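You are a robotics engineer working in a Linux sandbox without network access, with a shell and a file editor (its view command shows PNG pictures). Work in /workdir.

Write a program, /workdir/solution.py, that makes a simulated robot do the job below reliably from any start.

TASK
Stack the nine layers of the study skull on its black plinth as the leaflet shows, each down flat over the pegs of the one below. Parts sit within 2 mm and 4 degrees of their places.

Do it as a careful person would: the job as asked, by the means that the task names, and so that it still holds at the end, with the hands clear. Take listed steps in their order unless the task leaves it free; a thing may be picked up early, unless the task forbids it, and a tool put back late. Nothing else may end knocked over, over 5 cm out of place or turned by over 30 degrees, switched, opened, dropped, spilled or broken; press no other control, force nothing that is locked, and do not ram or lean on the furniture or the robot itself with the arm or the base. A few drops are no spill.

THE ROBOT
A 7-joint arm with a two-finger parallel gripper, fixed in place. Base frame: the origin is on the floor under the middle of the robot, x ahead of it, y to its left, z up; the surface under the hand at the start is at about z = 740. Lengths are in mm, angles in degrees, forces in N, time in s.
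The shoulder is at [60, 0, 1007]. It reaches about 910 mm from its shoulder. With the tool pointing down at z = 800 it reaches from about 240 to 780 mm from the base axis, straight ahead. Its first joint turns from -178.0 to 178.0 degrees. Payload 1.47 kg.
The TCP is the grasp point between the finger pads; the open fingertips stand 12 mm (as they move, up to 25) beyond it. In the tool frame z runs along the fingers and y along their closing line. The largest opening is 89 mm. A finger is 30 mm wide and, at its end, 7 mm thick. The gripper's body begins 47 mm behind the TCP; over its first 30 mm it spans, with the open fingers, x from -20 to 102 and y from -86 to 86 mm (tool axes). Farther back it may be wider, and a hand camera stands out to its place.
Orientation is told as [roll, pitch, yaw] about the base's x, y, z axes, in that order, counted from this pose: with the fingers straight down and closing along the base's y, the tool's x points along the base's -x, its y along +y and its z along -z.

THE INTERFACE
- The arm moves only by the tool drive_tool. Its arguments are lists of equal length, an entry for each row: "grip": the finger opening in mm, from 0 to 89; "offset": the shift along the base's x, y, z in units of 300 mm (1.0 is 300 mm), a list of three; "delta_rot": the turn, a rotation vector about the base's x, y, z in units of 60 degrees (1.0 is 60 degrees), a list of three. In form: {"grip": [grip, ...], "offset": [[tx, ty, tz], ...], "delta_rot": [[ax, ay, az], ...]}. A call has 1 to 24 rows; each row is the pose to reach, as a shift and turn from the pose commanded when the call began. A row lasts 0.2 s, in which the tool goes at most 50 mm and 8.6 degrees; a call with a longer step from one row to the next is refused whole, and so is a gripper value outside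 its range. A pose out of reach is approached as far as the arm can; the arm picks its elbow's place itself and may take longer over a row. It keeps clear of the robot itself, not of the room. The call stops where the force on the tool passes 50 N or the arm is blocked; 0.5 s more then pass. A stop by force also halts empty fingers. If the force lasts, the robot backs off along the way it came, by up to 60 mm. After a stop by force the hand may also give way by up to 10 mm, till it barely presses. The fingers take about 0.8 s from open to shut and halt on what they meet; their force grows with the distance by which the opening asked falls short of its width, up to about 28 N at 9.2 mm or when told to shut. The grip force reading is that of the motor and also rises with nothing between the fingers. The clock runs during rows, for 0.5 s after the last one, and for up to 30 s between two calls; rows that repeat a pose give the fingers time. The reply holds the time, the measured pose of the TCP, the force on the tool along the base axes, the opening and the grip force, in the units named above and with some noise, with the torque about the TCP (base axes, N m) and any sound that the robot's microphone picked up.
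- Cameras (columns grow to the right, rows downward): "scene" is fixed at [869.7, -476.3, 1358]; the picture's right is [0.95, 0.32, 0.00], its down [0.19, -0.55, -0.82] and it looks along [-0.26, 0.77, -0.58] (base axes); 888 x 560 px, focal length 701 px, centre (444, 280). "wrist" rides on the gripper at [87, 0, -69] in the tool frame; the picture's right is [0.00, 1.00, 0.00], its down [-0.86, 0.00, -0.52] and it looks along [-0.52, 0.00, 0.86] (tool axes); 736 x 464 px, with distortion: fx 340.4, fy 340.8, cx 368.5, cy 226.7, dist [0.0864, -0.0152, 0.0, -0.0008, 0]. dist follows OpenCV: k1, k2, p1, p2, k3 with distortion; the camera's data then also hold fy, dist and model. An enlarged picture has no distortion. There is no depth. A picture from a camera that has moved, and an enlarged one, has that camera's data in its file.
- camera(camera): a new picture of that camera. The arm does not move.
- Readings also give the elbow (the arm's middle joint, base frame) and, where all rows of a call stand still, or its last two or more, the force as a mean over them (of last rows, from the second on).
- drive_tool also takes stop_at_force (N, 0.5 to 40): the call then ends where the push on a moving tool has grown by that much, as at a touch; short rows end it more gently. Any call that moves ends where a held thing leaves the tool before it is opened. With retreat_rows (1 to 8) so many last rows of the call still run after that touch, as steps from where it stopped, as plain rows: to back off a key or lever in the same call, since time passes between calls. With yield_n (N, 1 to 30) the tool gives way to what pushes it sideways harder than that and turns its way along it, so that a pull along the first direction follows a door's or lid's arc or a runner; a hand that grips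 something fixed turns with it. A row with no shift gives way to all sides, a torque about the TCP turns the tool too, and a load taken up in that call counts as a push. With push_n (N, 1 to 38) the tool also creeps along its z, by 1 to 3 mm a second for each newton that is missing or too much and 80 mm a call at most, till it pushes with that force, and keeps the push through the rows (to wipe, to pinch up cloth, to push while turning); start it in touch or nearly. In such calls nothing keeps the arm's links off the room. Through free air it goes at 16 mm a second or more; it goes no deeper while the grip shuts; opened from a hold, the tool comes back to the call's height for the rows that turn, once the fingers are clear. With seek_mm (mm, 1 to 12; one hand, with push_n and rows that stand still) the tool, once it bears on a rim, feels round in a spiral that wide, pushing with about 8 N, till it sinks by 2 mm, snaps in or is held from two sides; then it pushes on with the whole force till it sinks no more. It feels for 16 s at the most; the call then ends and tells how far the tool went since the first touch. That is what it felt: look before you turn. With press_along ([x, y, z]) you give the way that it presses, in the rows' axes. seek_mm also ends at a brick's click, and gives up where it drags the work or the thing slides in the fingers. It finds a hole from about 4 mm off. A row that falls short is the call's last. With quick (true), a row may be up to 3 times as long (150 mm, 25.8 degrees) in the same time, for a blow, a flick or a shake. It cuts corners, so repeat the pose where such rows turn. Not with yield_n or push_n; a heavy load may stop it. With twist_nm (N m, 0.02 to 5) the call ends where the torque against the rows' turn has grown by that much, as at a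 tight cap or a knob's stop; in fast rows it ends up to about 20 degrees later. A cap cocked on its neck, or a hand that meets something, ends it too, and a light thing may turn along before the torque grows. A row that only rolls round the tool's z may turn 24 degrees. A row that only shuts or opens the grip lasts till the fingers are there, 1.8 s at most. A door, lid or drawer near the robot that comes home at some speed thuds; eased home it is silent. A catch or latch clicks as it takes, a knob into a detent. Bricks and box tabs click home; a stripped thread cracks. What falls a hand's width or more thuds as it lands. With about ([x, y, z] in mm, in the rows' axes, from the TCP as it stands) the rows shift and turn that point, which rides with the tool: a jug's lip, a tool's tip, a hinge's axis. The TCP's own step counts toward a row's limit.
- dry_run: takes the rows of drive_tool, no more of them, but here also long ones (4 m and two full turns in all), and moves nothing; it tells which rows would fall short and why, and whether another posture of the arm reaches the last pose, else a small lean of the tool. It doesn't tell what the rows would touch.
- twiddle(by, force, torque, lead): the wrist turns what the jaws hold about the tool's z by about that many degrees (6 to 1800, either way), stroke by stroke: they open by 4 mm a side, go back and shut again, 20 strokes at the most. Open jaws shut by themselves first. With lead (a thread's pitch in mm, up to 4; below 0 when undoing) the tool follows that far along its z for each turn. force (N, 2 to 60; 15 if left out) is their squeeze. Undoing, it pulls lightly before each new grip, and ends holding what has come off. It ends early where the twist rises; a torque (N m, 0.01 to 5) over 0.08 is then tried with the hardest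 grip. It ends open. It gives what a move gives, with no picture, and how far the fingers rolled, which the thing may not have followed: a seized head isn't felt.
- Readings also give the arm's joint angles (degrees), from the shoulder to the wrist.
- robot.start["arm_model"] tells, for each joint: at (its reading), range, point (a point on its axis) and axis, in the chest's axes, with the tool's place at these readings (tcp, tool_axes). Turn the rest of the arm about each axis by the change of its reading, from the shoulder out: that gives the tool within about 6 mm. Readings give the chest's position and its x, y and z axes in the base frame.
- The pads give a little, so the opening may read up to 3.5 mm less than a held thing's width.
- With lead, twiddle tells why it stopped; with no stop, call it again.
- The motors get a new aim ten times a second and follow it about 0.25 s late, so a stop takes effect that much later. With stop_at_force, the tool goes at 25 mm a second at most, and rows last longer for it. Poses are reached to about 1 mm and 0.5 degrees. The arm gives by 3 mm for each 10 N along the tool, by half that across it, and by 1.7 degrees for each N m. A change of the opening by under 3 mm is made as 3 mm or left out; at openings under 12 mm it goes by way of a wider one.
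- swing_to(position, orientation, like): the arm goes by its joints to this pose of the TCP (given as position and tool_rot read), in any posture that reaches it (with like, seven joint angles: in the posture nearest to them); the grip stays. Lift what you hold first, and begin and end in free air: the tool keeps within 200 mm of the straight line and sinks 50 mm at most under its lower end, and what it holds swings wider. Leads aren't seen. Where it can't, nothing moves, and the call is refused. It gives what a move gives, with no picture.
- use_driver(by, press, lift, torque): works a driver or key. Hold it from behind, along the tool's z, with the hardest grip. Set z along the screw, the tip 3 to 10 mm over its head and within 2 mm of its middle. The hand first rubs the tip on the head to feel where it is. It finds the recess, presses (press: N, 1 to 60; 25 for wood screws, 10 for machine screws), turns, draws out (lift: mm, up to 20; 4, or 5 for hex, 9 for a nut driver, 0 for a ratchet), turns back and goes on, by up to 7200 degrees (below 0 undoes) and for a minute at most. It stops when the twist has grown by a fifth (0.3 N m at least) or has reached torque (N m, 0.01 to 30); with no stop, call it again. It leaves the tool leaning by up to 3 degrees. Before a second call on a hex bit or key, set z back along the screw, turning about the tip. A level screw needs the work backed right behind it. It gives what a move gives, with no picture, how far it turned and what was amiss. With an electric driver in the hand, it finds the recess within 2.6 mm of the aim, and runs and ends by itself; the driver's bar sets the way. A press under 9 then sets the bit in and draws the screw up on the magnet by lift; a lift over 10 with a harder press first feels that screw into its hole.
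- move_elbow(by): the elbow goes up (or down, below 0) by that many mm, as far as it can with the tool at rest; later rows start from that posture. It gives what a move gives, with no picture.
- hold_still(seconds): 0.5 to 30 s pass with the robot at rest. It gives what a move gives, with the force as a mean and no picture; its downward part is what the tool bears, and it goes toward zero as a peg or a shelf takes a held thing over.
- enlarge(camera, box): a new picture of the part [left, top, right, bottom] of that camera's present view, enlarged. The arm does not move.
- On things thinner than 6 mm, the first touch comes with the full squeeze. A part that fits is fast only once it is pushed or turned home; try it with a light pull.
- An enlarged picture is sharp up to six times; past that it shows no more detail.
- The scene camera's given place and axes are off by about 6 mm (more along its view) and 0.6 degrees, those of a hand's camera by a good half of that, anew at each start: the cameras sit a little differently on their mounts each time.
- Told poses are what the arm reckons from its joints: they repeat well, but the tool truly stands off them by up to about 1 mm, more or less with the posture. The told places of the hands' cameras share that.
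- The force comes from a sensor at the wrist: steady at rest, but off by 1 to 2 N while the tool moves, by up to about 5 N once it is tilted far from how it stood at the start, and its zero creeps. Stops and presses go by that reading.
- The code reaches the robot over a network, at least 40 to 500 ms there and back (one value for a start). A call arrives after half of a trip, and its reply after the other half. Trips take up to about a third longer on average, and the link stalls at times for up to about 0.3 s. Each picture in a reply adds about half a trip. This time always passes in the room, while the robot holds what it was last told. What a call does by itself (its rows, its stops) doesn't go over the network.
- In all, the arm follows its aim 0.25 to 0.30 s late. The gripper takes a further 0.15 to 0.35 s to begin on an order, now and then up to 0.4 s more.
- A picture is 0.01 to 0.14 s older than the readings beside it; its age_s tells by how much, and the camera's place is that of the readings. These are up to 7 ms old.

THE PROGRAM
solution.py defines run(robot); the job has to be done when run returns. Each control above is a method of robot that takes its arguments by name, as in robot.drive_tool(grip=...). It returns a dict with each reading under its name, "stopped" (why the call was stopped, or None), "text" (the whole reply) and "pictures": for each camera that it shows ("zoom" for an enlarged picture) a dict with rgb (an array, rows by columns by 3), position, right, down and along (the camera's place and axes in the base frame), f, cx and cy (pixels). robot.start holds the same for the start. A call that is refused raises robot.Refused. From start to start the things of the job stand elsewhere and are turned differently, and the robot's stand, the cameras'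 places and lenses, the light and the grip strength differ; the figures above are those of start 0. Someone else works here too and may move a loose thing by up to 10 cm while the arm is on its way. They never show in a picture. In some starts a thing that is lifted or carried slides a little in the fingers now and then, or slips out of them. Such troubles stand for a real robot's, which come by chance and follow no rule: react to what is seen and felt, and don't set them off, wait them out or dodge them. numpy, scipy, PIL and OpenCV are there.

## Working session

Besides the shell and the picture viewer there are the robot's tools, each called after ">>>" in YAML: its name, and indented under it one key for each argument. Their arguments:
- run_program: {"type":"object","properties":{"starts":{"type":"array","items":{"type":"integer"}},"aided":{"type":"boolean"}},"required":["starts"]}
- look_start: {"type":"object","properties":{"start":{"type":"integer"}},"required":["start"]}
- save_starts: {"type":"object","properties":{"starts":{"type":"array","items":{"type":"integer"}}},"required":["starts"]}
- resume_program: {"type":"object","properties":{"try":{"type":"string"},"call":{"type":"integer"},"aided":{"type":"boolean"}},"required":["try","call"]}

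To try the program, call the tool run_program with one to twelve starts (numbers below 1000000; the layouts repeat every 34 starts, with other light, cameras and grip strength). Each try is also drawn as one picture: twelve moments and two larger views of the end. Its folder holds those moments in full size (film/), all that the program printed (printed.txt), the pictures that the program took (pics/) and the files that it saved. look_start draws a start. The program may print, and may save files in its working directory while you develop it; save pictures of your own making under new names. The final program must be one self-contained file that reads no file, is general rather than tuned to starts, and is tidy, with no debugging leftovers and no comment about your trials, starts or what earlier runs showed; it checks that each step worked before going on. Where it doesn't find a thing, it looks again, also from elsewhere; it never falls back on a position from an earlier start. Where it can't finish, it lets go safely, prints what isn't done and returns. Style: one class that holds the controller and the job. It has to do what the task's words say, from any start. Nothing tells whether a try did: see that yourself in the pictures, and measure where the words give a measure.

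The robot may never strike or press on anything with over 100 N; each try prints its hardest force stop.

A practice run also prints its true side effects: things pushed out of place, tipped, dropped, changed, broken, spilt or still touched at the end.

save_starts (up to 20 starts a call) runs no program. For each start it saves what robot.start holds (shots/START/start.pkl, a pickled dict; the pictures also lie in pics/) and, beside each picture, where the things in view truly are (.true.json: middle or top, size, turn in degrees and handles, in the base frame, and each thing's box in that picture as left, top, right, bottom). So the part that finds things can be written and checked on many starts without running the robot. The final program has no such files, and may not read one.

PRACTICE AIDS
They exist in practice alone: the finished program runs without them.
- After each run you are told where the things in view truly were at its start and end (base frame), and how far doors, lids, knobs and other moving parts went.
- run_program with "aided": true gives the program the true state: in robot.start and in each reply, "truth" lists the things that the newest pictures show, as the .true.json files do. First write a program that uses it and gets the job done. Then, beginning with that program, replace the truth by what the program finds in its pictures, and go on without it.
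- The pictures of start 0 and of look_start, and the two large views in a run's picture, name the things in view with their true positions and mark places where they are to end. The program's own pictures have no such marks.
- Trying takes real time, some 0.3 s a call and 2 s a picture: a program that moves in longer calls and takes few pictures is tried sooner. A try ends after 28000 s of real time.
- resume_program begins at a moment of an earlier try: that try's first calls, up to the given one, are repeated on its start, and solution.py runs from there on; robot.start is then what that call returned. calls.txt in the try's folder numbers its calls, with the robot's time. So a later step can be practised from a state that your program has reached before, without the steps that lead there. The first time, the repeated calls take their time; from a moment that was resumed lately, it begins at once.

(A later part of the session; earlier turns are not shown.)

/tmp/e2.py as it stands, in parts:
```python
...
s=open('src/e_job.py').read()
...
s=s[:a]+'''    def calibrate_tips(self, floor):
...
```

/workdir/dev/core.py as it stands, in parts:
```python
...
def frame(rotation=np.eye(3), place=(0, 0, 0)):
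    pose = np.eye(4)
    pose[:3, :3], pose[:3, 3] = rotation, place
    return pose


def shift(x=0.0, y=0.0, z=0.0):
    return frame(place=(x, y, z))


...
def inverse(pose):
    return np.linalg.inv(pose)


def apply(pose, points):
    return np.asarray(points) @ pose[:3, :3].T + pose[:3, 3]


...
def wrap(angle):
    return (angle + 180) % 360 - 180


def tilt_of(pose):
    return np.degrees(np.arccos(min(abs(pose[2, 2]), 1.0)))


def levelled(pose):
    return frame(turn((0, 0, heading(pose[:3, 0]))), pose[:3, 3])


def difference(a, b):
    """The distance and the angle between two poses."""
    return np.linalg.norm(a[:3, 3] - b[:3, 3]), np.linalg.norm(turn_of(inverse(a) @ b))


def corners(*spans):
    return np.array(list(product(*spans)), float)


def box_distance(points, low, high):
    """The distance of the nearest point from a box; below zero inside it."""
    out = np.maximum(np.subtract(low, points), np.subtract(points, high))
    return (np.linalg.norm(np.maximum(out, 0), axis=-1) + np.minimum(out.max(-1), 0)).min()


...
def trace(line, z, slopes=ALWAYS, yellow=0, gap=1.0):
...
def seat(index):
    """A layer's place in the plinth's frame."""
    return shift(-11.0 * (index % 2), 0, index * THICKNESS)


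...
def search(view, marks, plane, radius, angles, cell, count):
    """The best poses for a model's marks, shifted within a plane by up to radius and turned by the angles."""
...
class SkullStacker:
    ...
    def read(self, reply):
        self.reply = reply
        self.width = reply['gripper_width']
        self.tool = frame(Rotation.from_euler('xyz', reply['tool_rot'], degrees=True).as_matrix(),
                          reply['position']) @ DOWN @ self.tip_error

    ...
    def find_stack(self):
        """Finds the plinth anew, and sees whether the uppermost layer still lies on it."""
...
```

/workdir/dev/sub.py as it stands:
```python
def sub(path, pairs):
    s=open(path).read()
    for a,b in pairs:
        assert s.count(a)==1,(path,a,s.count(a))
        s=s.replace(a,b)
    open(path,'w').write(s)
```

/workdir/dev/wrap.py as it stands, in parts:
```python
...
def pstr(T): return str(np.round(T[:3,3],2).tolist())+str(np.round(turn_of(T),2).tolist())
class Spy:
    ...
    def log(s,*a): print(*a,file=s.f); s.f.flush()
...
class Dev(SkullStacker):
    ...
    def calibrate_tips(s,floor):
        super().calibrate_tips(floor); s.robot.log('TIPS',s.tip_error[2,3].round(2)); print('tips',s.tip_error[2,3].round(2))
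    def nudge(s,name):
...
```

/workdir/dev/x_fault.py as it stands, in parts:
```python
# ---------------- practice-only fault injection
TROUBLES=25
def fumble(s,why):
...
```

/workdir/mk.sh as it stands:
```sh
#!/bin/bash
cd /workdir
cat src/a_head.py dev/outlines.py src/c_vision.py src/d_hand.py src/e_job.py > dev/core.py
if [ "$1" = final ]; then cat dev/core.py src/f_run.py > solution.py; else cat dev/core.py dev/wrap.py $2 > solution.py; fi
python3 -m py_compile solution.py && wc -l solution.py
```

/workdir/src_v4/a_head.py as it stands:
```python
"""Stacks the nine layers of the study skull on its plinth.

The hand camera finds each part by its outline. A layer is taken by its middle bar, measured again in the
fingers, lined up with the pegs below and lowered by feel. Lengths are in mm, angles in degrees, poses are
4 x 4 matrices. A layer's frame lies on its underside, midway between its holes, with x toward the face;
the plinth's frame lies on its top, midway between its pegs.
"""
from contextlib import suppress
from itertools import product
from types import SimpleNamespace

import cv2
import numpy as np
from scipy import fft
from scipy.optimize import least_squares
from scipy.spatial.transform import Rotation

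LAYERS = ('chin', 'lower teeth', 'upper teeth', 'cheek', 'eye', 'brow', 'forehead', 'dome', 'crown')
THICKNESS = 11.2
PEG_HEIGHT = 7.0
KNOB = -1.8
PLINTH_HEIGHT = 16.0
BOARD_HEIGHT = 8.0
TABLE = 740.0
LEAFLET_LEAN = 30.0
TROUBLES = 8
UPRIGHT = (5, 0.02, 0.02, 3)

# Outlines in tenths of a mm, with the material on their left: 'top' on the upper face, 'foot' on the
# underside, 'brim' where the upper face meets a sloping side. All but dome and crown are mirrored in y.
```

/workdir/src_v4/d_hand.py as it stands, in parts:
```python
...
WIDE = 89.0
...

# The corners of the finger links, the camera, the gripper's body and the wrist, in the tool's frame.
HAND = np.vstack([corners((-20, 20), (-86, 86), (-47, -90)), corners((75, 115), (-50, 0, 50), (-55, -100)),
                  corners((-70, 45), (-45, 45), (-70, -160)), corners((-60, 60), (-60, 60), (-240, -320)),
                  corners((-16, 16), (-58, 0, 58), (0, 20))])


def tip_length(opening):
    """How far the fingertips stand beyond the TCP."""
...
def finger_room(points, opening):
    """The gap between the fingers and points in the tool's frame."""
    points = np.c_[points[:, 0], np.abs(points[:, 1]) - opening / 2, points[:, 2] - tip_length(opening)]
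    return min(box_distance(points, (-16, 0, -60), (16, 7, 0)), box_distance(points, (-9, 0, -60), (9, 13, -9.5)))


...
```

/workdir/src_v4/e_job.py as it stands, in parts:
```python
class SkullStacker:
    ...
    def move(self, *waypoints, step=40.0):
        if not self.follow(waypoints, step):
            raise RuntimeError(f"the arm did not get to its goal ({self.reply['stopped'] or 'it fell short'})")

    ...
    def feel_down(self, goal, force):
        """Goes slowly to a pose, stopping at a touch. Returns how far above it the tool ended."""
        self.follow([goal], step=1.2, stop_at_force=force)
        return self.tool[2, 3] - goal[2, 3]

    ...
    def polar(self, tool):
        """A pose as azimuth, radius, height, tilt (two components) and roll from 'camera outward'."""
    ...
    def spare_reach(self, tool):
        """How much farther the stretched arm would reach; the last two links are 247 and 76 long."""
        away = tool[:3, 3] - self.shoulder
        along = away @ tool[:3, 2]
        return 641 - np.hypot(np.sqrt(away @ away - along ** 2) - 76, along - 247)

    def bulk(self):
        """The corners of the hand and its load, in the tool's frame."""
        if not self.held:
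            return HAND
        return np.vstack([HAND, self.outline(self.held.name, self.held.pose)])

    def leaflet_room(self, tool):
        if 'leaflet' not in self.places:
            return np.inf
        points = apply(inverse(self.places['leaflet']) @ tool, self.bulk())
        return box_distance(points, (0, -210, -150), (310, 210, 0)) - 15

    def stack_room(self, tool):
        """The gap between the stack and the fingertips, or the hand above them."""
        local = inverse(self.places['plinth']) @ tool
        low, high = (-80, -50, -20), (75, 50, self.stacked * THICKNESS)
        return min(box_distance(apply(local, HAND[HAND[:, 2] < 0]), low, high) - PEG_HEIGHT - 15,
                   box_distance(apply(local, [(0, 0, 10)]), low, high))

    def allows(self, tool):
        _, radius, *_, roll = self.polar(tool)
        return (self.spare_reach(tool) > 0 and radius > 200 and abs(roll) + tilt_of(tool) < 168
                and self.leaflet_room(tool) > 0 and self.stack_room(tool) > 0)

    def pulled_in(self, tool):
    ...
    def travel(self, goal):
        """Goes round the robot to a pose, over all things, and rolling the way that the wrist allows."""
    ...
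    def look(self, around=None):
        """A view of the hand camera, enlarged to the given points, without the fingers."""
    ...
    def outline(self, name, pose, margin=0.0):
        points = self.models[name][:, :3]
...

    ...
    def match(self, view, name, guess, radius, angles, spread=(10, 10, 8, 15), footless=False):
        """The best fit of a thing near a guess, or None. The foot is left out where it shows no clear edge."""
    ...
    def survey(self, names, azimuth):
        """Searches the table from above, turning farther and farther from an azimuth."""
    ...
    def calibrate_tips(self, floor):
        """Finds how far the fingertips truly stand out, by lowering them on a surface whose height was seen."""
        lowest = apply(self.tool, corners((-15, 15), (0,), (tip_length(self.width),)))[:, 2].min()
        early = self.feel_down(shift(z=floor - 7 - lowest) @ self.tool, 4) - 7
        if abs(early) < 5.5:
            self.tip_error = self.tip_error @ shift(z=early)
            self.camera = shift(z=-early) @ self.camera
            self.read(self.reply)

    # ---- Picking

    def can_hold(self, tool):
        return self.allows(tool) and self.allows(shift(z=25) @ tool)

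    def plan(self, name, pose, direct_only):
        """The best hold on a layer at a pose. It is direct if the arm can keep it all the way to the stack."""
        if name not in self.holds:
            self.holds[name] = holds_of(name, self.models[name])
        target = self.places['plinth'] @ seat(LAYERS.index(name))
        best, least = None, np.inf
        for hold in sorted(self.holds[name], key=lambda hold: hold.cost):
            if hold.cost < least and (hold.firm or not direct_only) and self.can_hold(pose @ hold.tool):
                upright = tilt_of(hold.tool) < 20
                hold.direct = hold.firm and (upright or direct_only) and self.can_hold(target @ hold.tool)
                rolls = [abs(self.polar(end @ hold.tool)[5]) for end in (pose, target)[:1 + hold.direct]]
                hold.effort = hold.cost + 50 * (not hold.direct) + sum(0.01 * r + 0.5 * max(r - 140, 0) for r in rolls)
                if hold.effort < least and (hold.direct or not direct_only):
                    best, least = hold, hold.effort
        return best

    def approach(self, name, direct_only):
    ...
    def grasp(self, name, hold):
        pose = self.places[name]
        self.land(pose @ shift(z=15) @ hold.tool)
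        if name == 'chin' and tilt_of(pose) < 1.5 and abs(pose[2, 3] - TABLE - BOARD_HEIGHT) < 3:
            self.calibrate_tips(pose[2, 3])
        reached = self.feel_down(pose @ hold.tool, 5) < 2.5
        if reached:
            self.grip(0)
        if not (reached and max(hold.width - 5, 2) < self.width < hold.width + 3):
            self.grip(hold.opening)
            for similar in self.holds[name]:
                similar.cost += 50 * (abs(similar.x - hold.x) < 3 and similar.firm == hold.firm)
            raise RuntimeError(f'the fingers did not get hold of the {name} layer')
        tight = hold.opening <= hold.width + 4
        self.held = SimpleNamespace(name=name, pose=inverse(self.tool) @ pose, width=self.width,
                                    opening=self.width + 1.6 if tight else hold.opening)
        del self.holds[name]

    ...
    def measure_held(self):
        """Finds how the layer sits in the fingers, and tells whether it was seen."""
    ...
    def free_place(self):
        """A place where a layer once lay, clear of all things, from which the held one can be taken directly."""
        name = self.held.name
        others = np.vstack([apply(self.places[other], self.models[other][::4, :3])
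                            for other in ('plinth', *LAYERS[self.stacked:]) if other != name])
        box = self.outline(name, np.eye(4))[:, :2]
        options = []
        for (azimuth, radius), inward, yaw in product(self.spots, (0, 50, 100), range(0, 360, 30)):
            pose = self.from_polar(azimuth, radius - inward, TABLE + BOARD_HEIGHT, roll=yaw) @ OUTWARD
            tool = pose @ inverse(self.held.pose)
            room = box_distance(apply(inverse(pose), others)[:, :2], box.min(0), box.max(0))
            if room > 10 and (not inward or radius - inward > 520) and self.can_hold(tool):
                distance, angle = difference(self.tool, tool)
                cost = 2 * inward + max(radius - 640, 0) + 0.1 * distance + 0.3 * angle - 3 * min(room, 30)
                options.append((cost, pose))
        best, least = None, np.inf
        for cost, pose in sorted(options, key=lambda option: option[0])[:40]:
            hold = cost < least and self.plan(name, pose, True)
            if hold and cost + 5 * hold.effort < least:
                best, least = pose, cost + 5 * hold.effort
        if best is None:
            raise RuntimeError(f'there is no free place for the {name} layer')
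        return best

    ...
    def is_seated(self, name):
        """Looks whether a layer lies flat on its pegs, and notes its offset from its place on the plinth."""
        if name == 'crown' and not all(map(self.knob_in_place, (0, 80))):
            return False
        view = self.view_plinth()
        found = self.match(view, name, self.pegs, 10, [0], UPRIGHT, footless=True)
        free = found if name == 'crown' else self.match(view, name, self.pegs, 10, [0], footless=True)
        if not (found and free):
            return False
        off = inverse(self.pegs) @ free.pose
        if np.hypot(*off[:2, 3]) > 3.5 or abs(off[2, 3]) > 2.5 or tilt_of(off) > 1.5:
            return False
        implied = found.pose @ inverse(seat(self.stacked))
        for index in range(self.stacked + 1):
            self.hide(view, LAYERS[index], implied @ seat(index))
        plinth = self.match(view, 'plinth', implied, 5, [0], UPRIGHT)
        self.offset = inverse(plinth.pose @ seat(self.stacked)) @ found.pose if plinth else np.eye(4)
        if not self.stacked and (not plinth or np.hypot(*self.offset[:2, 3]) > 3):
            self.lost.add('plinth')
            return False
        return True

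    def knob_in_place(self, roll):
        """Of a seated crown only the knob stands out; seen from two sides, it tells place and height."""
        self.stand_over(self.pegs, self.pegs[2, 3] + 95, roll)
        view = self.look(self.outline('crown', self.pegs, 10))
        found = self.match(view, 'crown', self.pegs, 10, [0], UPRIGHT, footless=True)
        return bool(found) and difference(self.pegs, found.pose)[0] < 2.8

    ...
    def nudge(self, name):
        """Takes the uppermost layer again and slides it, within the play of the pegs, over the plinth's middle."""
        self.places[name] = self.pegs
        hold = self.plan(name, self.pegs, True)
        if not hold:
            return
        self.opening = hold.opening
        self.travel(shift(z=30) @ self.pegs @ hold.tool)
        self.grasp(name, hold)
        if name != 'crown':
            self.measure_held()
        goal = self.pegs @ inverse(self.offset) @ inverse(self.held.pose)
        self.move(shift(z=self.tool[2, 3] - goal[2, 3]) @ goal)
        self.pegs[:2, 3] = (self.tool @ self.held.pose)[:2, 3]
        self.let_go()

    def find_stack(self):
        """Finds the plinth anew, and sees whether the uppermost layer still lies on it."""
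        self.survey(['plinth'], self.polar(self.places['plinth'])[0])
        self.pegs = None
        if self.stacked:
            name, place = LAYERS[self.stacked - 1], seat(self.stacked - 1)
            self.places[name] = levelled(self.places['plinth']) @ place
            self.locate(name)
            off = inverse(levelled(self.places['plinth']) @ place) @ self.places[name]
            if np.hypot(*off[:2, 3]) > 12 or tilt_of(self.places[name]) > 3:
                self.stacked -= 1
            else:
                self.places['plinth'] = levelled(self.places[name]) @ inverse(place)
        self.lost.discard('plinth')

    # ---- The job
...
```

View /workdir/a.png

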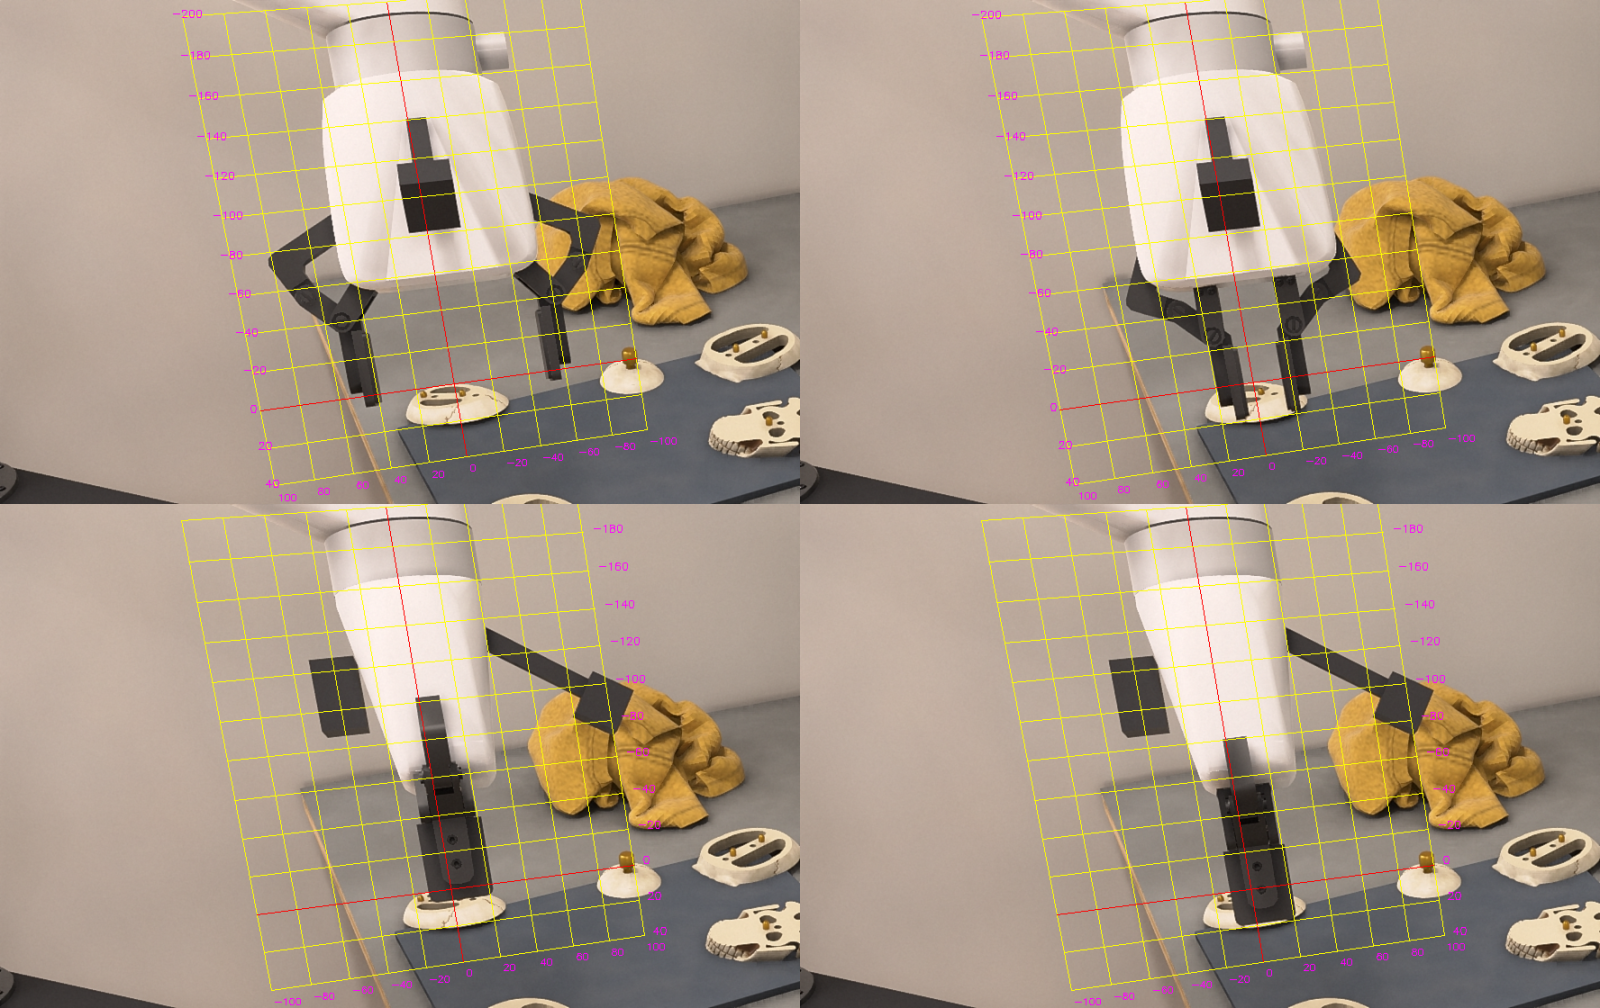

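```bash
cd /workdir && cat > dev/t_desc.py <<'E'
import glob,re,numpy as np,sys
rows=[]
for d in sorted(glob.glob('runs/0'+sys.argv[1]+'*/trace.txt')):
    L=open(d).read().split('\n')
    for i,l in enumerate(L):
        if l.startswith(' feel_down left') and i+1<len(L):
            back=[x for x in L[max(i-14,0):i] if not x.startswith('   .')]
            if not back or not (back[-1].startswith((' HOLD','TIPS','NUDGE'))): continue
            if L[i+1].startswith('TIPS'): continue
            F=eval(re.search(r'F (\[.*?\])',L[i-1]).group(1)); st=L[i-1].split(']')[-1].strip()
            F2=re.search(r'F (\[.*?\]) w (\S+)',L[i+1])
            rows.append((d[5:-10],i,float(l.split()[2]),F,st[:40],back[-1][:40],F2 and F2.groups()))
a=np.array([r[2] for r in rows]); print(len(a),np.percentile(a,[0,5,50,95,99,100]))
for r in rows:
    if r[4] or r[2]>.8 or abs(r[3][2])>4: print(r)
E
python3 dev/t_desc.py '1[789]'; ./mk.sh; python3 dev/t_plan.py -25
```

```text
269 [-1.03   -0.55    0.1     0.8     2.0596  2.74  ]
('017_start12', 71, 0.99, [1.0, -0.6, 1.2], '', ' HOLD x -16.5 pitch 0 open 18 cost 5.1 f', ('[0.6, 0.2, 2.6]', '15.1'))
('017_start19', 88, 2.05, [-0.8, 0.3, 2.7], '', ' HOLD x -30 pitch 30 open 18 cost 74.8 f', ('[-0.1, 0.1, 3.2]', '6.1'))
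('017_start21', 72, 1.1, [0.2, -0.2, 1.8], '', ' HOLD x -16.5 pitch 0 open 18 cost 5.1 f', ('[0.3, 0.5, 1.3]', '15.2'))
('017_start21', 97, 2.74, [0.4, 2.3, 2.4], 'stopped in row 15: the force on the tool', ' HOLD x -30 pitch 30 open 18 cost 74.8 f', ('[0.4, 2.3, 1.6]', '18.0'))
('017_start21', 107, 2.36, [0.0, 2.3, 4.0], '', ' HOLD x 8 pitch 30 open 18 cost 76.6 fir', ('[-0.4, 2.0, 5.5]', '6.0'))
('017_start22', 78, 1.55, [-0.5, -0.4, 2.9], '', ' HOLD x -16.5 pitch 0 open 18 cost 5.1 f', ('[-0.8, -0.6, 2.9]', '15.1'))
('017_start22', 95, 2.08, [-1.4, 0.0, 3.6], '', ' HOLD x -16.5 pitch 0 open 18 cost 5.1 f', ('[-1.8, 0.0, 4.8]', '14.9'))
('017_start22', 322, 1.03, [-0.7, -0.5, 2.7], '', ' HOLD x 9.3 pitch 0 open 18 cost 6.1 fir', ('[-0.1, -0.1, 0.7]', '14.9'))
('018_start29', 98, 1.02, [0.2, -0.1, 0.3], '', ' HOLD x -14 pitch 0 open 20 cost 0.9 fir', ('[0.0, 0.2, 0.2]', '14.0'))
('018_start29', 150, 0.91, [0.1, 0.1, 0.3], '', ' HOLD x -12 pitch 0 open 24 cost 0.0 fir', ('[0.0, 0.0, 1.2]', '14.0'))
('019_start1', 164, 0.83, [0.2, -0.1, -0.6], '', ' HOLD x -19.145978968876445 pitch 8 open', ('[0.0, -0.4, -0.4]', '13.9'))
('019_start12', 48, 2.0, [0.5, -0.5, 4.5], '', 'TIPS 0.0', ('[1.1, 1.8, 21.1]', '36.0'))
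('019_start32', 98, 0.94, [0.6, -0.5, 2.0], '', ' HOLD x -30 pitch 24 open 18 cost 68.8 f', ('[0.2, 0.7, 2.5]', '6.0'))
1197 solution.py
0 ['lower teeth:p8 c15 roll-13,19', 'upper teeth:RELAY bar p36 roll35 to r620 d198 turn5 0.6s', 'cheek:p16 c16 roll28,19']
1 ['upper teeth:RELAY PEG p30 roll-1 to r635 d199 turn81 0.1s', 'cheek:p8 c11 roll13,13']
2 ['upper teeth:RELAY bar p8 roll-6 to r558 d230 turn143 0.2s', 'forehead:p16 c16 roll-39,-19']
3 []
4 ['upper teeth:p16 c16 roll40,-18']
5 ['lower teeth:RELAY bar p8 roll-2 to r635 d0 turn62 0.2s', 'upper teeth:RELAY bar p36 roll-9 to r588 d250 turn97 0.2s', 'cheek:RELAY bar p8 roll30 to r588 d170 turn21 0.2s']
6 []
7 ['lower teeth:RELAY PEG p0 roll-149 to r499 d382 turn36 0.1s', 'upper teeth:RELAY PEG p24 roll1 to r499 d243 turn43 0.1s']
8 []
9 ['lower teeth:RELAY bar p24 roll17 to r534 d409 turn0 0.1s', 'upper teeth:p8 c10 roll-21,-71']
10 ['lower teeth:RELAY bar p24 roll-7 to r435 d414 turn8 0.1s']
11 []
12 ['upper teeth:RELAY bar p24 roll-44 to r510 d468 turn7 0.1s']
13 ['upper teeth:p16 c21 roll31,-143']
14 ['lower teeth:RELAY PEG p0 roll149 to r497 d400 turn38 0.1s']
15 ['lower teeth:RELAY bar p8 roll-6 to r556 d408 turn3 0.1s', 'upper teeth:RELAY bar p30 roll54 to r556 d245 turn20 0.1s']
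16 []
17 []
18 ['upper teeth:p16 c16 roll-68,-12', 'cheek:p8 c9 roll5,-12', 'forehead:p16 c16 roll-32,-12']
19 ['lower teeth:RELAY bar p24 roll16 to r588 d411 turn6 0.1s', 'upper teeth:RELAY PEG p30 roll9 to r588 d235 turn7 0.2s', 'eye:RELAY bar p0 roll1 to r444 d0 turn59 0.2s']
20 ['lower teeth:p8 c15 roll-3,21', 'upper teeth:RELAY bar p30 roll52 to r530 d273 turn23 0.2s']
21 ['upper teeth:RELAY PEG p30 roll-4 to r566 d259 turn16 0.1s', 'eye:p0 c8 roll-7,-168']
22 ['lower teeth:RELAY bar p0 roll5 to r525 d0 turn54 0.1s', 'upper teeth:RELAY bar p16 roll49 to r564 d198 turn6 0.1s', 'eye:RELAY bar p0 roll9 to r328 d0 turn69 0.3s']
23 ['lower teeth:p8 c15 roll-33,10', 'forehead:RELAY bar p0 roll5 to r612 d0 turn55 0.2s']
24 ['lower teeth:RELAY bar p24 roll-15 to r565 d428 turn8 0.1s', 'upper teeth:RELAY bar p24 roll24 to r565 d248 turn37 0.2s']
25 []
26 ['lower teeth:p8 c15 roll-13,14', 'upper teeth:p16 c16 roll-57,14']
27 ['upper teeth:RELAY bar p24 roll35 to r594 d198 turn5 0.2s', 'crown?']
28 []
29 []
30 ['upper teeth:RELAY PEG p24 roll-0 to r563 d493 turn4 0.2s']
31 ['upper teeth:RELAY PEG p24 roll-8 to r619 d199 turn4 0.1s']
32 ['upper teeth:RELAY PEG p24 roll6 to r498 d516 turn0 0.1s']
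33 ['forehead:RELAY PEG p24 roll6 to r632 d170 turn11 0.1s']
```

```bash
cd /workdir && sed -n 36,75p runs/019_start12/trace.txt | cut -c1-210
```

```text
MOUNT [3.25, -1.87, -3.7][0.05, 0.38, -0.11]
PICK chin
   . 34 drive 12 88.7 [373.3, -397.4, 810.7] [0.1, -0.3, 178.0] F [0.4, -0.1, -0.1] w 86.1 ff 0.1 q [-42, 20, -10, 119, 5, 41, -53]  mean force: [0.38, -0.28, -0.17]
   T moved chin [379.0, -405.0, 757.0] -92.0 -> [373.0, -435.0, 757.0] -89.0 0
 M 6 sight chin sup 0.99 sc 0.92 vs guess [11.32, 36.07, 0.46][0.03, 0.47, 3.06] z 747.93 tilt 0.28
   . 36 drive 7 90.9 [361.0, -434.0, 811.0] [-0.1, 0.1, -179.5] F [0.3, -0.6, -0.2] w 86.1 ff 0.1 q [-46, 23, -10, 114, 6, 43, -60]  mean force: [0.3, -0.55, -0.21]
 M 7 sight chin sup 0.99 sc 0.99 vs guess [-0.32, 0.1, 0.26][-0.03, -0.01, 0.0] z 748.19 tilt 0.28
 HOLD x 22 pitch 0 open 86 cost 0.0 firm True direct True r/roll [528.  56.]
   . 38 drive 4 92.5 [360.8, -433.8, 784.4] [-0.1, 0.5, -179.2] F [0.3, -0.7, 0.1] w 86.1 ff 0.0 q [-46, 26, -9, 115, 7, 39, -61]  mean force: [0.3, -0.57, 0.0]
   . 39 drive 22 96.0 [361.4, -434.7, 772.1] [0.1, 0.5, -179.2] F [0.1, -0.1, 1.4] w 86.1 ff 0.3 q [-46, 28, -9, 115, 8, 37, -62] stopped in row 15: the force on the tool changed by as much as was asked; the co
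 feel_down left 17.59 xy [ 0.6 -0.9]
TIPS 0.0
   . 40 drive 5 97.6 [361.1, -435.0, 771.5] [0.3, 0.5, -179.2] F [0.5, -0.5, 4.5] w 86.7 ff 1.9 q [-46, 28, -9, 115, 8, 37, -61]  mean force: [0.39, -0.52, 4.3]
 feel_down left 2.0 xy [ 0.18 -0.89]
   . 41 drive 1 99.8 [364.6, -438.4, 783.1] [0.7, 0.7, -179.3] F [1.1, 1.8, 21.1] w 36.0 ff 23.5 q [-46, 27, -10, 114, 7, 38, -61]  mean force: [0.56, 0.87, 15.66]
   T moved chin [373.0, -435.0, 757.0] -89.0 -> [376.0, -454.0, 757.0] -92.0 0
   T moved brow [371.0, -524.0, 757.0] -92.0 -> [376.0, -532.0, 757.0] -90.0 0
   . 42 drive 1 102.4 [364.5, -438.9, 783.4] [0.4, 0.9, -179.3] F [0.1, -0.1, 0.0] w 86.1 ff 0.1 q [-46, 27, -9, 114, 8, 39, -61]  mean force: [0.12, -0.52, 1.18]
   T moved chin [376.0, -454.0, 757.0] -92.0 -> [378.0, -419.0, 757.0] -79.0 0
TROUBLE
   . 43 drive 6 104.2 [360.5, -433.6, 794.2] [-0.2, 0.4, -179.3] F [0.4, -0.4, -0.2] w 86.1 ff 0.0 q [-46, 25, -10, 115, 7, 41, -61]  mean force: [0.23, -0.37, -0.1]
TROUBLE
   . 44 drive 6 106.0 [360.0, -433.6, 819.3] [-0.1, 0.5, -179.3] F [0.3, -0.4, -0.3] w 86.1 ff 0.1 q [-46, 22, -10, 114, 6, 44, -60]  mean force: [0.22, -0.44, -0.28]
PICK chin
   . 45 drive 6 107.9 [361.4, -434.7, 811.1] [-0.2, 0.0, -179.4] F [0.2, -0.3, -0.4] w 86.1 ff 0.1 q [-46, 24, -10, 114, 6, 43, -60]  mean force: [0.35, -0.37, -0.3]
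 M 8 sight chin sup 0.99 sc 0.99 vs guess [-4.85, -17.67, -0.18][-0.14, 0.07, 10.58] z 748.05 tilt 0.38
   . 47 drive 7 110.1 [365.6, -419.4, 811.4] [0.0, 0.5, -168.4] F [0.0, -0.6, -0.2] w 86.1 ff 0.1 q [-46, 22, -8, 117, 5, 42, -69]  mean force: [0.31, -0.68, -0.29]
 M 9 sight chin sup 0.98 sc 0.98 vs guess [-0.05, -0.08, 0.03][0.1, -0.08, 0.02] z 748.07 tilt 0.28
 HOLD x 22 pitch 0 open 86 cost 50.0 firm True direct True r/roll [520.  65.]
   . 49 drive 4 111.7 [366.1, -420.9, 784.9] [0.0, 0.1, -168.8] F [0.4, -0.4, -0.6] w 86.1 ff 0.0 q [-46, 25, -8, 117, 5, 39, -69]  mean force: [0.38, -0.54, -0.48]
   . 50 drive 22 117.0 [366.1, -421.4, 761.2] [0.0, 0.1, -168.8] F [0.4, -0.6, 0.3] w 86.1 ff 0.0 q [-47, 28, -7, 117, 6, 36, -70] stopped in row 22: the force on the tool changed by as much as was asked; the c
 feel_down left 6.91 xy [ 0.  -0.5]
TIPS -0.09
   . 51 drive 9 119.4 [366.2, -419.9, 769.0] [0.0, 0.1, -168.8] F [0.4, -0.6, -0.6] w 86.1 ff 0.0 q [-47, 27, -8, 117, 6, 36, -69]  mean force: [0.31, -0.61, -0.32]
 feel_down left -0.29 xy [0.2  0.44]
   . 52 drive 1 121.3 [366.2, -419.9, 769.1] [0.0, 0.1, -168.8] F [0.4, -0.7, -0.1] w 71.9 ff 27.8 q [-47, 27, -8, 117, 6, 36, -69]  mean force: [0.35, -0.71, -0.21]
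   . 53 drive 6 123.2 [366.2, -419.9, 784.3] [0.0, 0.1, -168.8] F [0.5, -0.5, -0.9] w 71.9 ff 27.4 q [-46, 25, -8, 117, 5, 38, -69]  mean force: [0.37, -0.24, -0.93]
   . 54 drive 16 127.0 [339.8, -112.6, 836.7] [-0.3, 0.2, -175.6] F [0.4, -0.4, -1.0] w 71.9 ff 27.3 q [-25, -20, 3, 161, 2, 39, -28]  mean force: [0.44, -0.48, -0.97]
 M 10 measure_held chin sup 0.92 sc 0.79 vs guess [0.67, -0.19, 0.15][-0.07, -0.19, -0.15] z 815.86 tilt 0.45
 M 11 measure_stack pegs sup 0.99 sc 0.70 vs guess [0.84, 0.51, -0.47][-0.05, 0.04, 0.09] z 755.53 tilt 0.07
```

```bash
cd /workdir && cat > /tmp/e1.py <<'E'
import sys; sys.path.insert(0,'dev')
from sub import sub
sub('src/d_hand.py',[
('''# The corners of the finger links, the camera, the gripper's body and the wrist, in the tool's frame.
HAND = np.vstack([corners((-20, 20), (-86, 86), (-47, -90)), corners((75, 115), (-50, 0, 50), (-55, -100)),
                  corners((-70, 45), (-45, 45), (-70, -160)), corners((-60, 60), (-60, 60), (-240, -320)),
                  corners((-16, 16), (-58, 0, 58), (0, 20))])


def tip_length''','''
def hand_boxes(opening):
    """The spans of the finger links, the gripper's body, the camera and the wrist, in the tool's frame."""
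    links = 53 + 0.38 * opening
    return (((-12, 12), (-links, links), (-100, -36)), ((-25, 25), (-52, 52), (-160, -48)),
            ((-60, 45), (-45, 45), (-240, -83)), ((70, 115), (-50, 50), (-100, -55)),
            ((-60, 60), (-60, 60), (-320, -240)))


def hand_room(points, opening):
    """The gap between the hand behind its fingers and points in the tool's frame."""
    return min(box_distance(points, *zip(*spans)) for spans in hand_boxes(opening))


def tip_length'''),
])
sub('src/e_job.py',[
('''        """The corners of the hand and its load, in the tool's frame."""
        if not self.held:
            return HAND
        return np.vstack([HAND, self.outline(self.held.name, self.held.pose)])
''','''        """The corners of the open hand and its load, in the tool's frame."""
        parts = [corners(*spans) for spans in hand_boxes(WIDE)] + [corners((-16, 16), (-58, 0, 58), (0, 20))]
        if self.held:
            parts.append(self.outline(self.held.name, self.held.pose))
        return np.vstack(parts)
'''),
('''    def stack_room(self, tool):
        """The gap between the stack and the fingertips, or the hand above them."""
        local = inverse(self.places['plinth']) @ tool
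        low, high = (-80, -50, -20), (75, 50, self.stacked * THICKNESS)
        return min(box_distance(apply(local, HAND[HAND[:, 2] < 0]), low, high) - PEG_HEIGHT - 15,
                   box_distance(apply(local, [(0, 0, 10)]), low, high))

''',''),
('''        return (self.spare_reach(tool) > 0 and radius > 200 and abs(roll) + tilt_of(tool) < 168
                and self.leaflet_room(tool) > 0 and self.stack_room(tool) > 0)
''','''        return (self.spare_reach(tool) > 0 and radius > 200 and abs(roll) + tilt_of(tool) < 168
                and self.leaflet_room(tool) > 0)
'''),
('''        """Finds how far the fingertips truly stand out, by lowering them on a surface whose height was seen."""
''','''        """Finds how far the fingertips truly stand out, by lowering them on a surface whose height was seen.

        Tells whether they got down to it.
        """
'''),
('''            self.read(self.reply)

    # ---- Picking

    def can_hold(self, tool):
        return self.allows(tool) and self.allows(shift(z=25) @ tool)
''','''            self.read(self.reply)
        return early < 5.5

    # ---- Picking

    def things_besides(self, name):
        """Points on the plinth and on all other layers."""
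        places = self.places | {LAYERS[i]: self.places['plinth'] @ seat(i) for i in range(self.stacked)}
        return np.vstack([apply(places[other], self.models[other][::4, :3])
                          for other in ('plinth', *LAYERS) if other != name])

    def can_hold(self, tool, things, opening=WIDE):
        return (self.allows(tool) and self.allows(shift(z=25) @ tool)
                and hand_room(apply(inverse(tool), things), opening) > PEG_HEIGHT)
'''),
('''        best, least = None, np.inf
        for hold in sorted(self.holds[name], key=lambda hold: hold.cost):
            if hold.cost < least and (hold.firm or not direct_only) and self.can_hold(pose @ hold.tool):
                upright = tilt_of(hold.tool) < 20
                hold.direct = hold.firm and (upright or direct_only) and self.can_hold(target @ hold.tool)
                rolls = [abs(self.polar(end @ hold.tool)[5]) for end in (pose, target)[:1 + hold.direct]]
                hold.effort = hold.cost + 50 * (not hold.direct) + sum(0.01 * r + 0.5 * max(r - 140, 0) for r in rolls)
                if hold.effort < least and (hold.direct or not direct_only):
                    best, least = hold, hold.effort
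        return best
''','''        things = self.things_besides(name)
        best, least = None, np.inf
        for hold in sorted(self.holds[name], key=lambda hold: hold.cost):
            tool = pose @ hold.tool
            if hold.cost < least and (hold.firm or not direct_only) and self.can_hold(tool, things, hold.opening):
                upright = tilt_of(hold.tool) < 20
                hold.direct = hold.firm and (upright or direct_only) and self.can_hold(target @ hold.tool, things)
                crowded = min(finger_room(apply(inverse(tool), things), w) for w in (hold.width, hold.opening)) < 1
                rolls = [abs(self.polar(end @ hold.tool)[5]) for end in (pose, target)[:1 + hold.direct]]
                hold.effort = (hold.cost + 50 * (not hold.direct) + 150 * crowded
                               + sum(0.01 * roll + 0.5 * max(roll - 140, 0) for roll in rolls))
                if hold.effort < least and (hold.direct or not direct_only):
                    best, least = hold, hold.effort
        return best
'''),
('''        if name == 'chin' and tilt_of(pose) < 1.5 and abs(pose[2, 3] - TABLE - BOARD_HEIGHT) < 3:
            self.calibrate_tips(pose[2, 3])
        reached = self.feel_down(pose @ hold.tool, 5) < 2.5
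''','''        flat_on_board = tilt_of(pose) < 1.5 and abs(pose[2, 3] - TABLE - BOARD_HEIGHT) < 3
        blocked = name == 'chin' and hold.firm and flat_on_board and not self.calibrate_tips(pose[2, 3])
        reached = not blocked and self.feel_down(pose @ hold.tool, 5) < 2.5
'''),
('''        others = np.vstack([apply(self.places[other], self.models[other][::4, :3])
                            for other in ('plinth', *LAYERS[self.stacked:]) if other != name])
''','''        things = self.things_besides(name)
'''),
('''apply(inverse(pose), others)[:, :2]''','''apply(inverse(pose), things)[:, :2]'''),
('''and self.can_hold(tool):''','''and self.can_hold(tool, things):'''),
('''        if name == 'crown' and not all(map(self.knob_in_place, (0, 80))):
''','''        self.pegs[2, 3] = TABLE + PLINTH_HEIGHT + self.stacked * THICKNESS
        if name == 'crown' and not all(map(self.knob_in_place, (0, 80))):
'''),
('''        found = self.match(view, name, self.pegs, 10, [0], UPRIGHT, footless=True)
        free = found''','''        found = self.match_on_pegs(view, name)
        free = found'''),
('''        self.offset = inverse(plinth.pose @ seat(self.stacked)) @ found.pose if plinth else np.eye(4)
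        if not self.stacked and (not plinth or np.hypot(*self.offset[:2, 3]) > 3):
            self.lost.add('plinth')
            return False
        return True
''','''        if not plinth or difference(implied, plinth.pose)[0] > 4.5:
            self.lost.add('plinth')
            return False
        self.offset = inverse(plinth.pose @ seat(self.stacked)) @ found.pose
        return True

    def match_on_pegs(self, view, name):
        return self.match(view, name, self.pegs, 10, [0], UPRIGHT, footless=True)
'''),
('''        view = self.look(self.outline('crown', self.pegs, 10))
        found = self.match(view, 'crown', self.pegs, 10, [0], UPRIGHT, footless=True)
''','''        found = self.match_on_pegs(self.look(self.outline('crown', self.pegs, 10)), 'crown')
'''),
('''        self.places[name] = self.pegs
        hold = self.plan(name, self.pegs, True)
        if not hold:
            return
        self.opening = hold.opening
        self.travel(shift(z=30) @ self.pegs @ hold.tool)
        self.grasp(name, hold)
        if name != 'crown':
            self.measure_held()
        goal = self.pegs @ inverse(self.offset) @ inverse(self.held.pose)
        self.move(shift(z=self.tool[2, 3] - goal[2, 3]) @ goal)
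''','''        hold = self.plan(name, self.pegs, True)
        if not hold:
            return
        self.opening = hold.opening
        self.travel(shift(z=42) @ self.pegs @ hold.tool)
        found = self.match_on_pegs(self.look(self.outline(name, self.pegs, 10)), name)
        self.places[name] = found.pose if found else self.pegs
        self.grasp(name, hold)
        goal = self.places[name] @ inverse(self.offset) @ hold.tool
        self.move(shift(z=self.tool[2, 3] - goal[2, 3]) @ goal)
'''),
('''        """Finds the plinth anew, and sees whether the uppermost layer still lies on it."""
        self.survey(['plinth'], self.polar(self.places['plinth'])[0])
        self.pegs = None
        if self.stacked:
''','''        """Finds the plinth anew, and sees whether the uppermost layer is still on, unless the next may hide it."""
        self.survey(['plinth'], self.polar(self.places['plinth'])[0])
        self.lost.discard('plinth')
        self.pegs = None
        if self.stacked and LAYERS[self.stacked] not in self.lost:
'''),
('''                self.stacked -= 1
            else:
                self.places['plinth'] = levelled(self.places[name]) @ inverse(place)
        self.lost.discard('plinth')
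''','''                self.stacked -= 1
                self.offset = np.eye(4)
            else:
                self.places['plinth'] = levelled(self.places[name]) @ inverse(place)
'''),
])
sub('src/a_head.py',[('TROUBLES = 8','TROUBLES = 30')])
sub('dev/wrap.py',[("super().calibrate_tips(floor); s.robot.log('TIPS',s.tip_error[2,3].round(2)); print('tips',s.tip_error[2,3].round(2))","r=super().calibrate_tips(floor); s.robot.log('TIPS',s.tip_error[2,3].round(2),r); print('tips',s.tip_error[2,3].round(2)); return r")])
E
python3 /tmp/e1.py; sed -i 's/^TROUBLES=25$//' dev/x_fault.py; ./mk.sh; python3 --version; python3 dev/t_plan.py -25
```

```text
1216 solution.py
Python 3.13.15
0 ['upper teeth:RELAY bar p36 roll35 to r620 d198 turn5 0.7s', 'cheek:p16 c16 roll28,19']
1 ['upper teeth:RELAY PEG p30 roll-1 to r635 d199 turn81 0.3s', 'cheek:p8 c11 roll13,13']
2 ['upper teeth:RELAY bar p8 roll-6 to r558 d230 turn143 0.5s', 'forehead:p16 c16 roll-39,-19']
3 []
4 ['upper teeth:p16 c16 roll40,-18']
5 ['lower teeth:RELAY bar p8 roll-2 to r635 d0 turn62 0.4s', 'upper teeth:RELAY bar p36 roll-9 to r588 d250 turn97 0.4s', 'cheek:RELAY bar p8 roll30 to r588 d170 turn21 0.4s']
6 []
7 ['lower teeth:RELAY PEG p0 roll-149 to r499 d382 turn36 0.3s', 'upper teeth:RELAY PEG p24 roll1 to r499 d243 turn43 0.3s']
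8 []
9 ['lower teeth:RELAY bar p24 roll17 to r534 d409 turn0 0.2s', 'upper teeth:p8 c10 roll-21,-71']
10 ['lower teeth:RELAY bar p24 roll-7 to r435 d414 turn8 0.2s']
11 []
12 ['upper teeth:RELAY bar p24 roll-44 to r510 d468 turn7 0.3s']
13 ['upper teeth:p16 c21 roll31,-143']
14 ['lower teeth:RELAY PEG p0 roll149 to r497 d400 turn38 0.3s']
15 ['lower teeth:RELAY bar p8 roll-6 to r556 d408 turn3 0.3s', 'upper teeth:RELAY bar p30 roll54 to r556 d245 turn20 0.2s']
16 []
17 []
18 ['upper teeth:p16 c16 roll-68,-12', 'cheek:p8 c9 roll5,-12', 'forehead:p16 c16 roll-32,-12']
19 ['lower teeth:RELAY bar p24 roll16 to r657 d0 turn46 0.3s', 'upper teeth:RELAY PEG p30 roll9 to r588 d235 turn7 0.3s', 'eye:RELAY bar p0 roll1 to r444 d0 turn59 0.7s']
20 ['lower teeth:p8 c15 roll-3,21', 'upper teeth:RELAY bar p30 roll52 to r530 d273 turn23 0.5s']
21 ['upper teeth:RELAY PEG p30 roll-4 to r566 d259 turn16 0.2s', 'eye:p0 c8 roll-7,-168']
22 ['lower teeth:RELAY bar p0 roll5 to r525 d0 turn54 0.3s', 'upper teeth:RELAY bar p16 roll49 to r564 d198 turn6 0.2s', 'eye:RELAY bar p0 roll9 to r328 d0 turn69 0.8s']
23 ['lower teeth:p8 c15 roll-33,10', 'forehead:RELAY bar p0 roll5 to r612 d0 turn55 0.8s']
24 ['lower teeth:RELAY bar p24 roll-15 to r565 d428 turn8 0.2s', 'upper teeth:RELAY bar p24 roll24 to r565 d248 turn37 0.4s']
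25 []
26 ['upper teeth:p16 c16 roll-57,14']
27 ['upper teeth:RELAY bar p24 roll35 to r594 d198 turn5 0.4s', 'crown?']
28 []
29 []
30 ['upper teeth:RELAY PEG p24 roll-0 to r563 d493 turn4 0.4s']
31 ['upper teeth:RELAY PEG p24 roll-8 to r619 d199 turn4 0.2s']
32 ['upper teeth:RELAY PEG p24 roll6 to r498 d516 turn0 0.2s']
33 ['forehead:RELAY PEG p24 roll6 to r632 d170 turn11 0.4s']
```

```bash
cd /workdir && cat > dev/x_find.py <<'E'

_sn=Dev.stack_next
done=set()
def sn(s):
    if s.stacked and s.stacked not in done:
        done.add(s.stacked); k=s.stacked; p=s.places['plinth'].copy(); s.find_stack(); s.robot.log('FOUND',k,s.stacked,pstr(inverse(p)@s.places['plinth']))
    _sn(s)
Dev.stack_next=sn
_po=Dev.pick_out
def po(s,view,best,middle):
    if s.stacked: s.rec.append(dict(who='survey',name='plinth',guess=s.places['plinth'],stacked=s.stacked,middle=middle,pic=cv2.imencode('.png',s.robot.pic['rgb'])[1],f=view.f,centre=view.centre,camera=view.camera,free=cv2.imencode('.png',view.free)[1],found=None))
    _po(s,view,best,middle)
Dev.pick_out=po
E
./mk.sh dev dev/x_find.py
```

```text
1229 solution.py
```

>>> run_program:
  starts: [19,26,9]
  aided: true

```text
start 19: the program ran to its end; ended at 748 s after 299 calls; force stops 0; side effects: none; picture: runs/021_start19/film.png
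truly, at the start (base frame, mm): skull plinth middle [626.0, 287.0, 751.0], turned -65.0 degrees; chin layer middle [638.0, 57.0, 757.0], turned -45.0 degrees; lower teeth layer middle [524.0, 448.0, 757.0], turned -30.0 degrees; upper teeth layer middle [877.0, 82.0, 757.0], turned 163.0 degrees; cheek layer middle [763.0, 182.0, 757.0], turned -45.0 degrees; eye layer middle [393.0, 276.0, 757.0], turned 131.0 degrees; brow layer middle [744.0, -33.0, 757.0], turned -150.0 degrees; forehead layer middle [505.0, 592.0, 754.0], turned -46.0 degrees; dome layer middle [268.0, 377.0, 756.0], turned 98.0 degrees; crown layer middle [329.0, 499.0, 762.0], turned -69.0 degrees; skull board middle [397.0, 410.0, 744.0], turned -47.0 degrees
truly, at the end (base frame, mm): skull plinth middle [621.0, 289.0, 751.0], turned -68.0 degrees; chin layer middle [620.0, 288.0, 765.0], turned -68.0 degrees; lower teeth layer middle [627.0, 291.0, 776.0], turned -68.0 degrees; upper teeth layer middle [631.0, 293.0, 787.0], turned -67.0 degrees; cheek layer middle [635.0, 294.0, 799.0], turned -67.0 degrees; eye layer middle [637.0, 296.0, 810.0], turned -66.0 degrees; brow layer middle [636.0, 295.0, 821.0], turned -65.0 degrees; forehead layer middle [638.0, 296.0, 832.0], turned -65.0 degrees; dome layer middle [636.0, 296.0, 842.0], turned -65.0 degrees; crown layer middle [629.0, 293.0, 860.0], turned -64.0 degrees; skull leaflet middle [842.0, 413.0, 873.0], turned -43.0 degrees; layer board middle [743.0, 78.0, 744.0], turned -45.0 degrees; skull board middle [397.0, 410.0, 744.0], turned -47.0 degrees
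tips 0.34
Trouble: the fingers did not get hold of the upper teeth layer.
Trouble: the fingers did not get hold of the upper teeth layer.
All nine layers are stacked.
real 891 calls 299 clock 747.9 offsets [[-1.0,-0.3],[-0.6,0.5],[0.2,-0.5],[0.4,-0.0],[-0.4,-0.2],[0.2,-0.1],[0.1,-0.4],[-0.1,-0.6],[1.8,-0.7],'N',[0.6,-0.8]]

start 26: the program ran to its end; ended at 498 s after 242 calls; force stops 0; side effects: none; picture: runs/021_start26/film.png
truly, at the start (base frame, mm): skull plinth middle [533.0, -147.0, 751.0], turned -93.0 degrees; chin layer middle [392.0, -311.0, 757.0], turned -90.0 degrees; lower teeth layer middle [588.0, 55.0, 757.0], turned -98.0 degrees; upper teeth layer middle [640.0, -459.0, 757.0], turned 174.0 degrees; cheek layer middle [615.0, -317.0, 757.0], turned -92.0 degrees; eye layer middle [409.0, 26.0, 757.0], turned -98.0 degrees; brow layer middle [374.0, -450.0, 757.0], turned 163.0 degrees; forehead layer middle [667.0, 224.0, 757.0], turned -153.0 degrees; dome layer middle [348.0, 247.0, 756.0], turned 80.0 degrees; crown layer middle [523.0, 210.0, 762.0], turned -165.0 degrees; skull board middle [512.0, 126.0, 744.0], turned -98.0 degrees; skull leaflet middle [840.0, -146.0, 873.0], turned -83.0 degrees; layer board middle [480.0, -370.0, 744.0], turned -90.0 degrees
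truly, at the end (base frame, mm): skull plinth middle [533.0, -147.0, 751.0], turned -93.0 degrees; chin layer middle [531.0, -148.0, 765.0], turned -92.0 degrees; lower teeth layer middle [539.0, -148.0, 776.0], turned -92.0 degrees; upper teeth layer middle [544.0, -148.0, 787.0], turned -93.0 degrees; cheek layer middle [548.0, -148.0, 799.0], turned -92.0 degrees; eye layer middle [552.0, -148.0, 810.0], turned -93.0 degrees; brow layer middle [550.0, -148.0, 821.0], turned -93.0 degrees; forehead layer middle [554.0, -149.0, 832.0], turned -93.0 degrees; dome layer middle [550.0, -148.0, 842.0], turned -93.0 degrees; crown layer middle [543.0, -148.0, 860.0], turned -92.0 degrees; skull leaflet middle [840.0, -146.0, 873.0], turned -83.0 degrees; layer board middle [480.0, -370.0, 744.0], turned -90.0 degrees; skull board middle [512.0, 126.0, 744.0], turned -98.0 degrees
tips 0.63
All nine layers are stacked.
real 501 calls 242 clock 498.4 offsets [[-0.8,-0.2],[-0.0,0.1],[-0.9,1.0],'N',[0.3,0.8],[0.3,0.3],[-0.5,-0.3],[0.7,-0.6],[-0.5,0.7],[-0.1,0.5],[0.6,-0.2]]

start 9: the program ran to its end; ended at 2154 s after 889 calls; force stops 0; side effects: none; picture: runs/021_start9/film.png
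truly, at the start (base frame, mm): skull plinth middle [480.0, -231.0, 751.0], turned 169.0 degrees; chin layer middle [392.0, -411.0, 757.0], turned -90.0 degrees; lower teeth layer middle [610.0, -69.0, 757.0], turned -80.0 degrees; upper teeth layer middle [548.0, -561.0, 757.0], turned -160.0 degrees; cheek layer middle [568.0, -411.0, 757.0], turned -90.0 degrees; eye layer middle [392.0, -59.0, 757.0], turned -90.0 degrees; brow layer middle [383.0, -548.0, 757.0], turned 129.0 degrees; forehead layer middle [613.0, 118.0, 757.0], turned 134.0 degrees; dome layer middle [358.0, 59.0, 756.0], turned -90.0 degrees; crown layer middle [489.0, 151.0, 754.0], turned -68.0 degrees; layer board middle [480.0, -470.0, 744.0], turned -90.0 degrees
truly, at the end (base frame, mm): skull plinth middle [480.0, -231.0, 751.0], turned 169.0 degrees; chin layer middle [480.0, -229.0, 765.0], turned 169.0 degrees; lower teeth layer middle [478.0, -237.0, 776.0], turned 169.0 degrees; upper teeth layer middle [478.0, -242.0, 787.0], turned 169.0 degrees; cheek layer middle [477.0, -246.0, 799.0], turned 169.0 degrees; eye layer middle [477.0, -250.0, 810.0], turned 169.0 degrees; brow layer middle [477.0, -249.0, 821.0], turned 169.0 degrees; forehead layer middle [496.0, -151.0, 785.0], turned 177.0 degrees; dome layer middle [358.0, 59.0, 756.0], turned -90.0 degrees; crown layer middle [489.0, 151.0, 754.0], turned -68.0 degrees
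tips -0.05
Trouble: the cheek layer has slipped out of the fingers.
Trouble: the forehead layer has slipped out of the fingers.
Trouble: not found: forehead.
Trouble: not found: forehead.
Trouble: not found: forehead.
Trouble: not found: forehead.
Trouble: not found: forehead.
Trouble: not found: forehead.
Trouble: not found: forehead.
Trouble: not found: forehead.
Trouble: not found: forehead.
Trouble: not found: forehead.
Trouble: not found: forehead.
Trouble: not found: forehead.
Trouble: not found: forehead.
Trouble: not found: forehead.
Trouble: not found: forehead.
Trouble: not found: forehead.
Trouble: not found: forehead.
Trouble: not found: forehead.
Trouble: not found: forehead.
Trouble: not found: forehead.
Trouble: not found: forehead.
Trouble: not found: forehead.
Trouble: not found: forehead.
Trouble: not found: forehead.
Trouble: not found: forehead.
Trouble: not found: forehead.
Trouble: not found: forehead.
Trouble: not found: forehead.
Giving up. Not stacked: forehead, dome, crown.
real 1601 calls 889 clock 2154.0 offsets [[-0.3,0.1],[-0.2,0.0],[0.3,-0.1],[-0.0,0.2],[0.0,-0.5],[-0.2,-0.8]]
```

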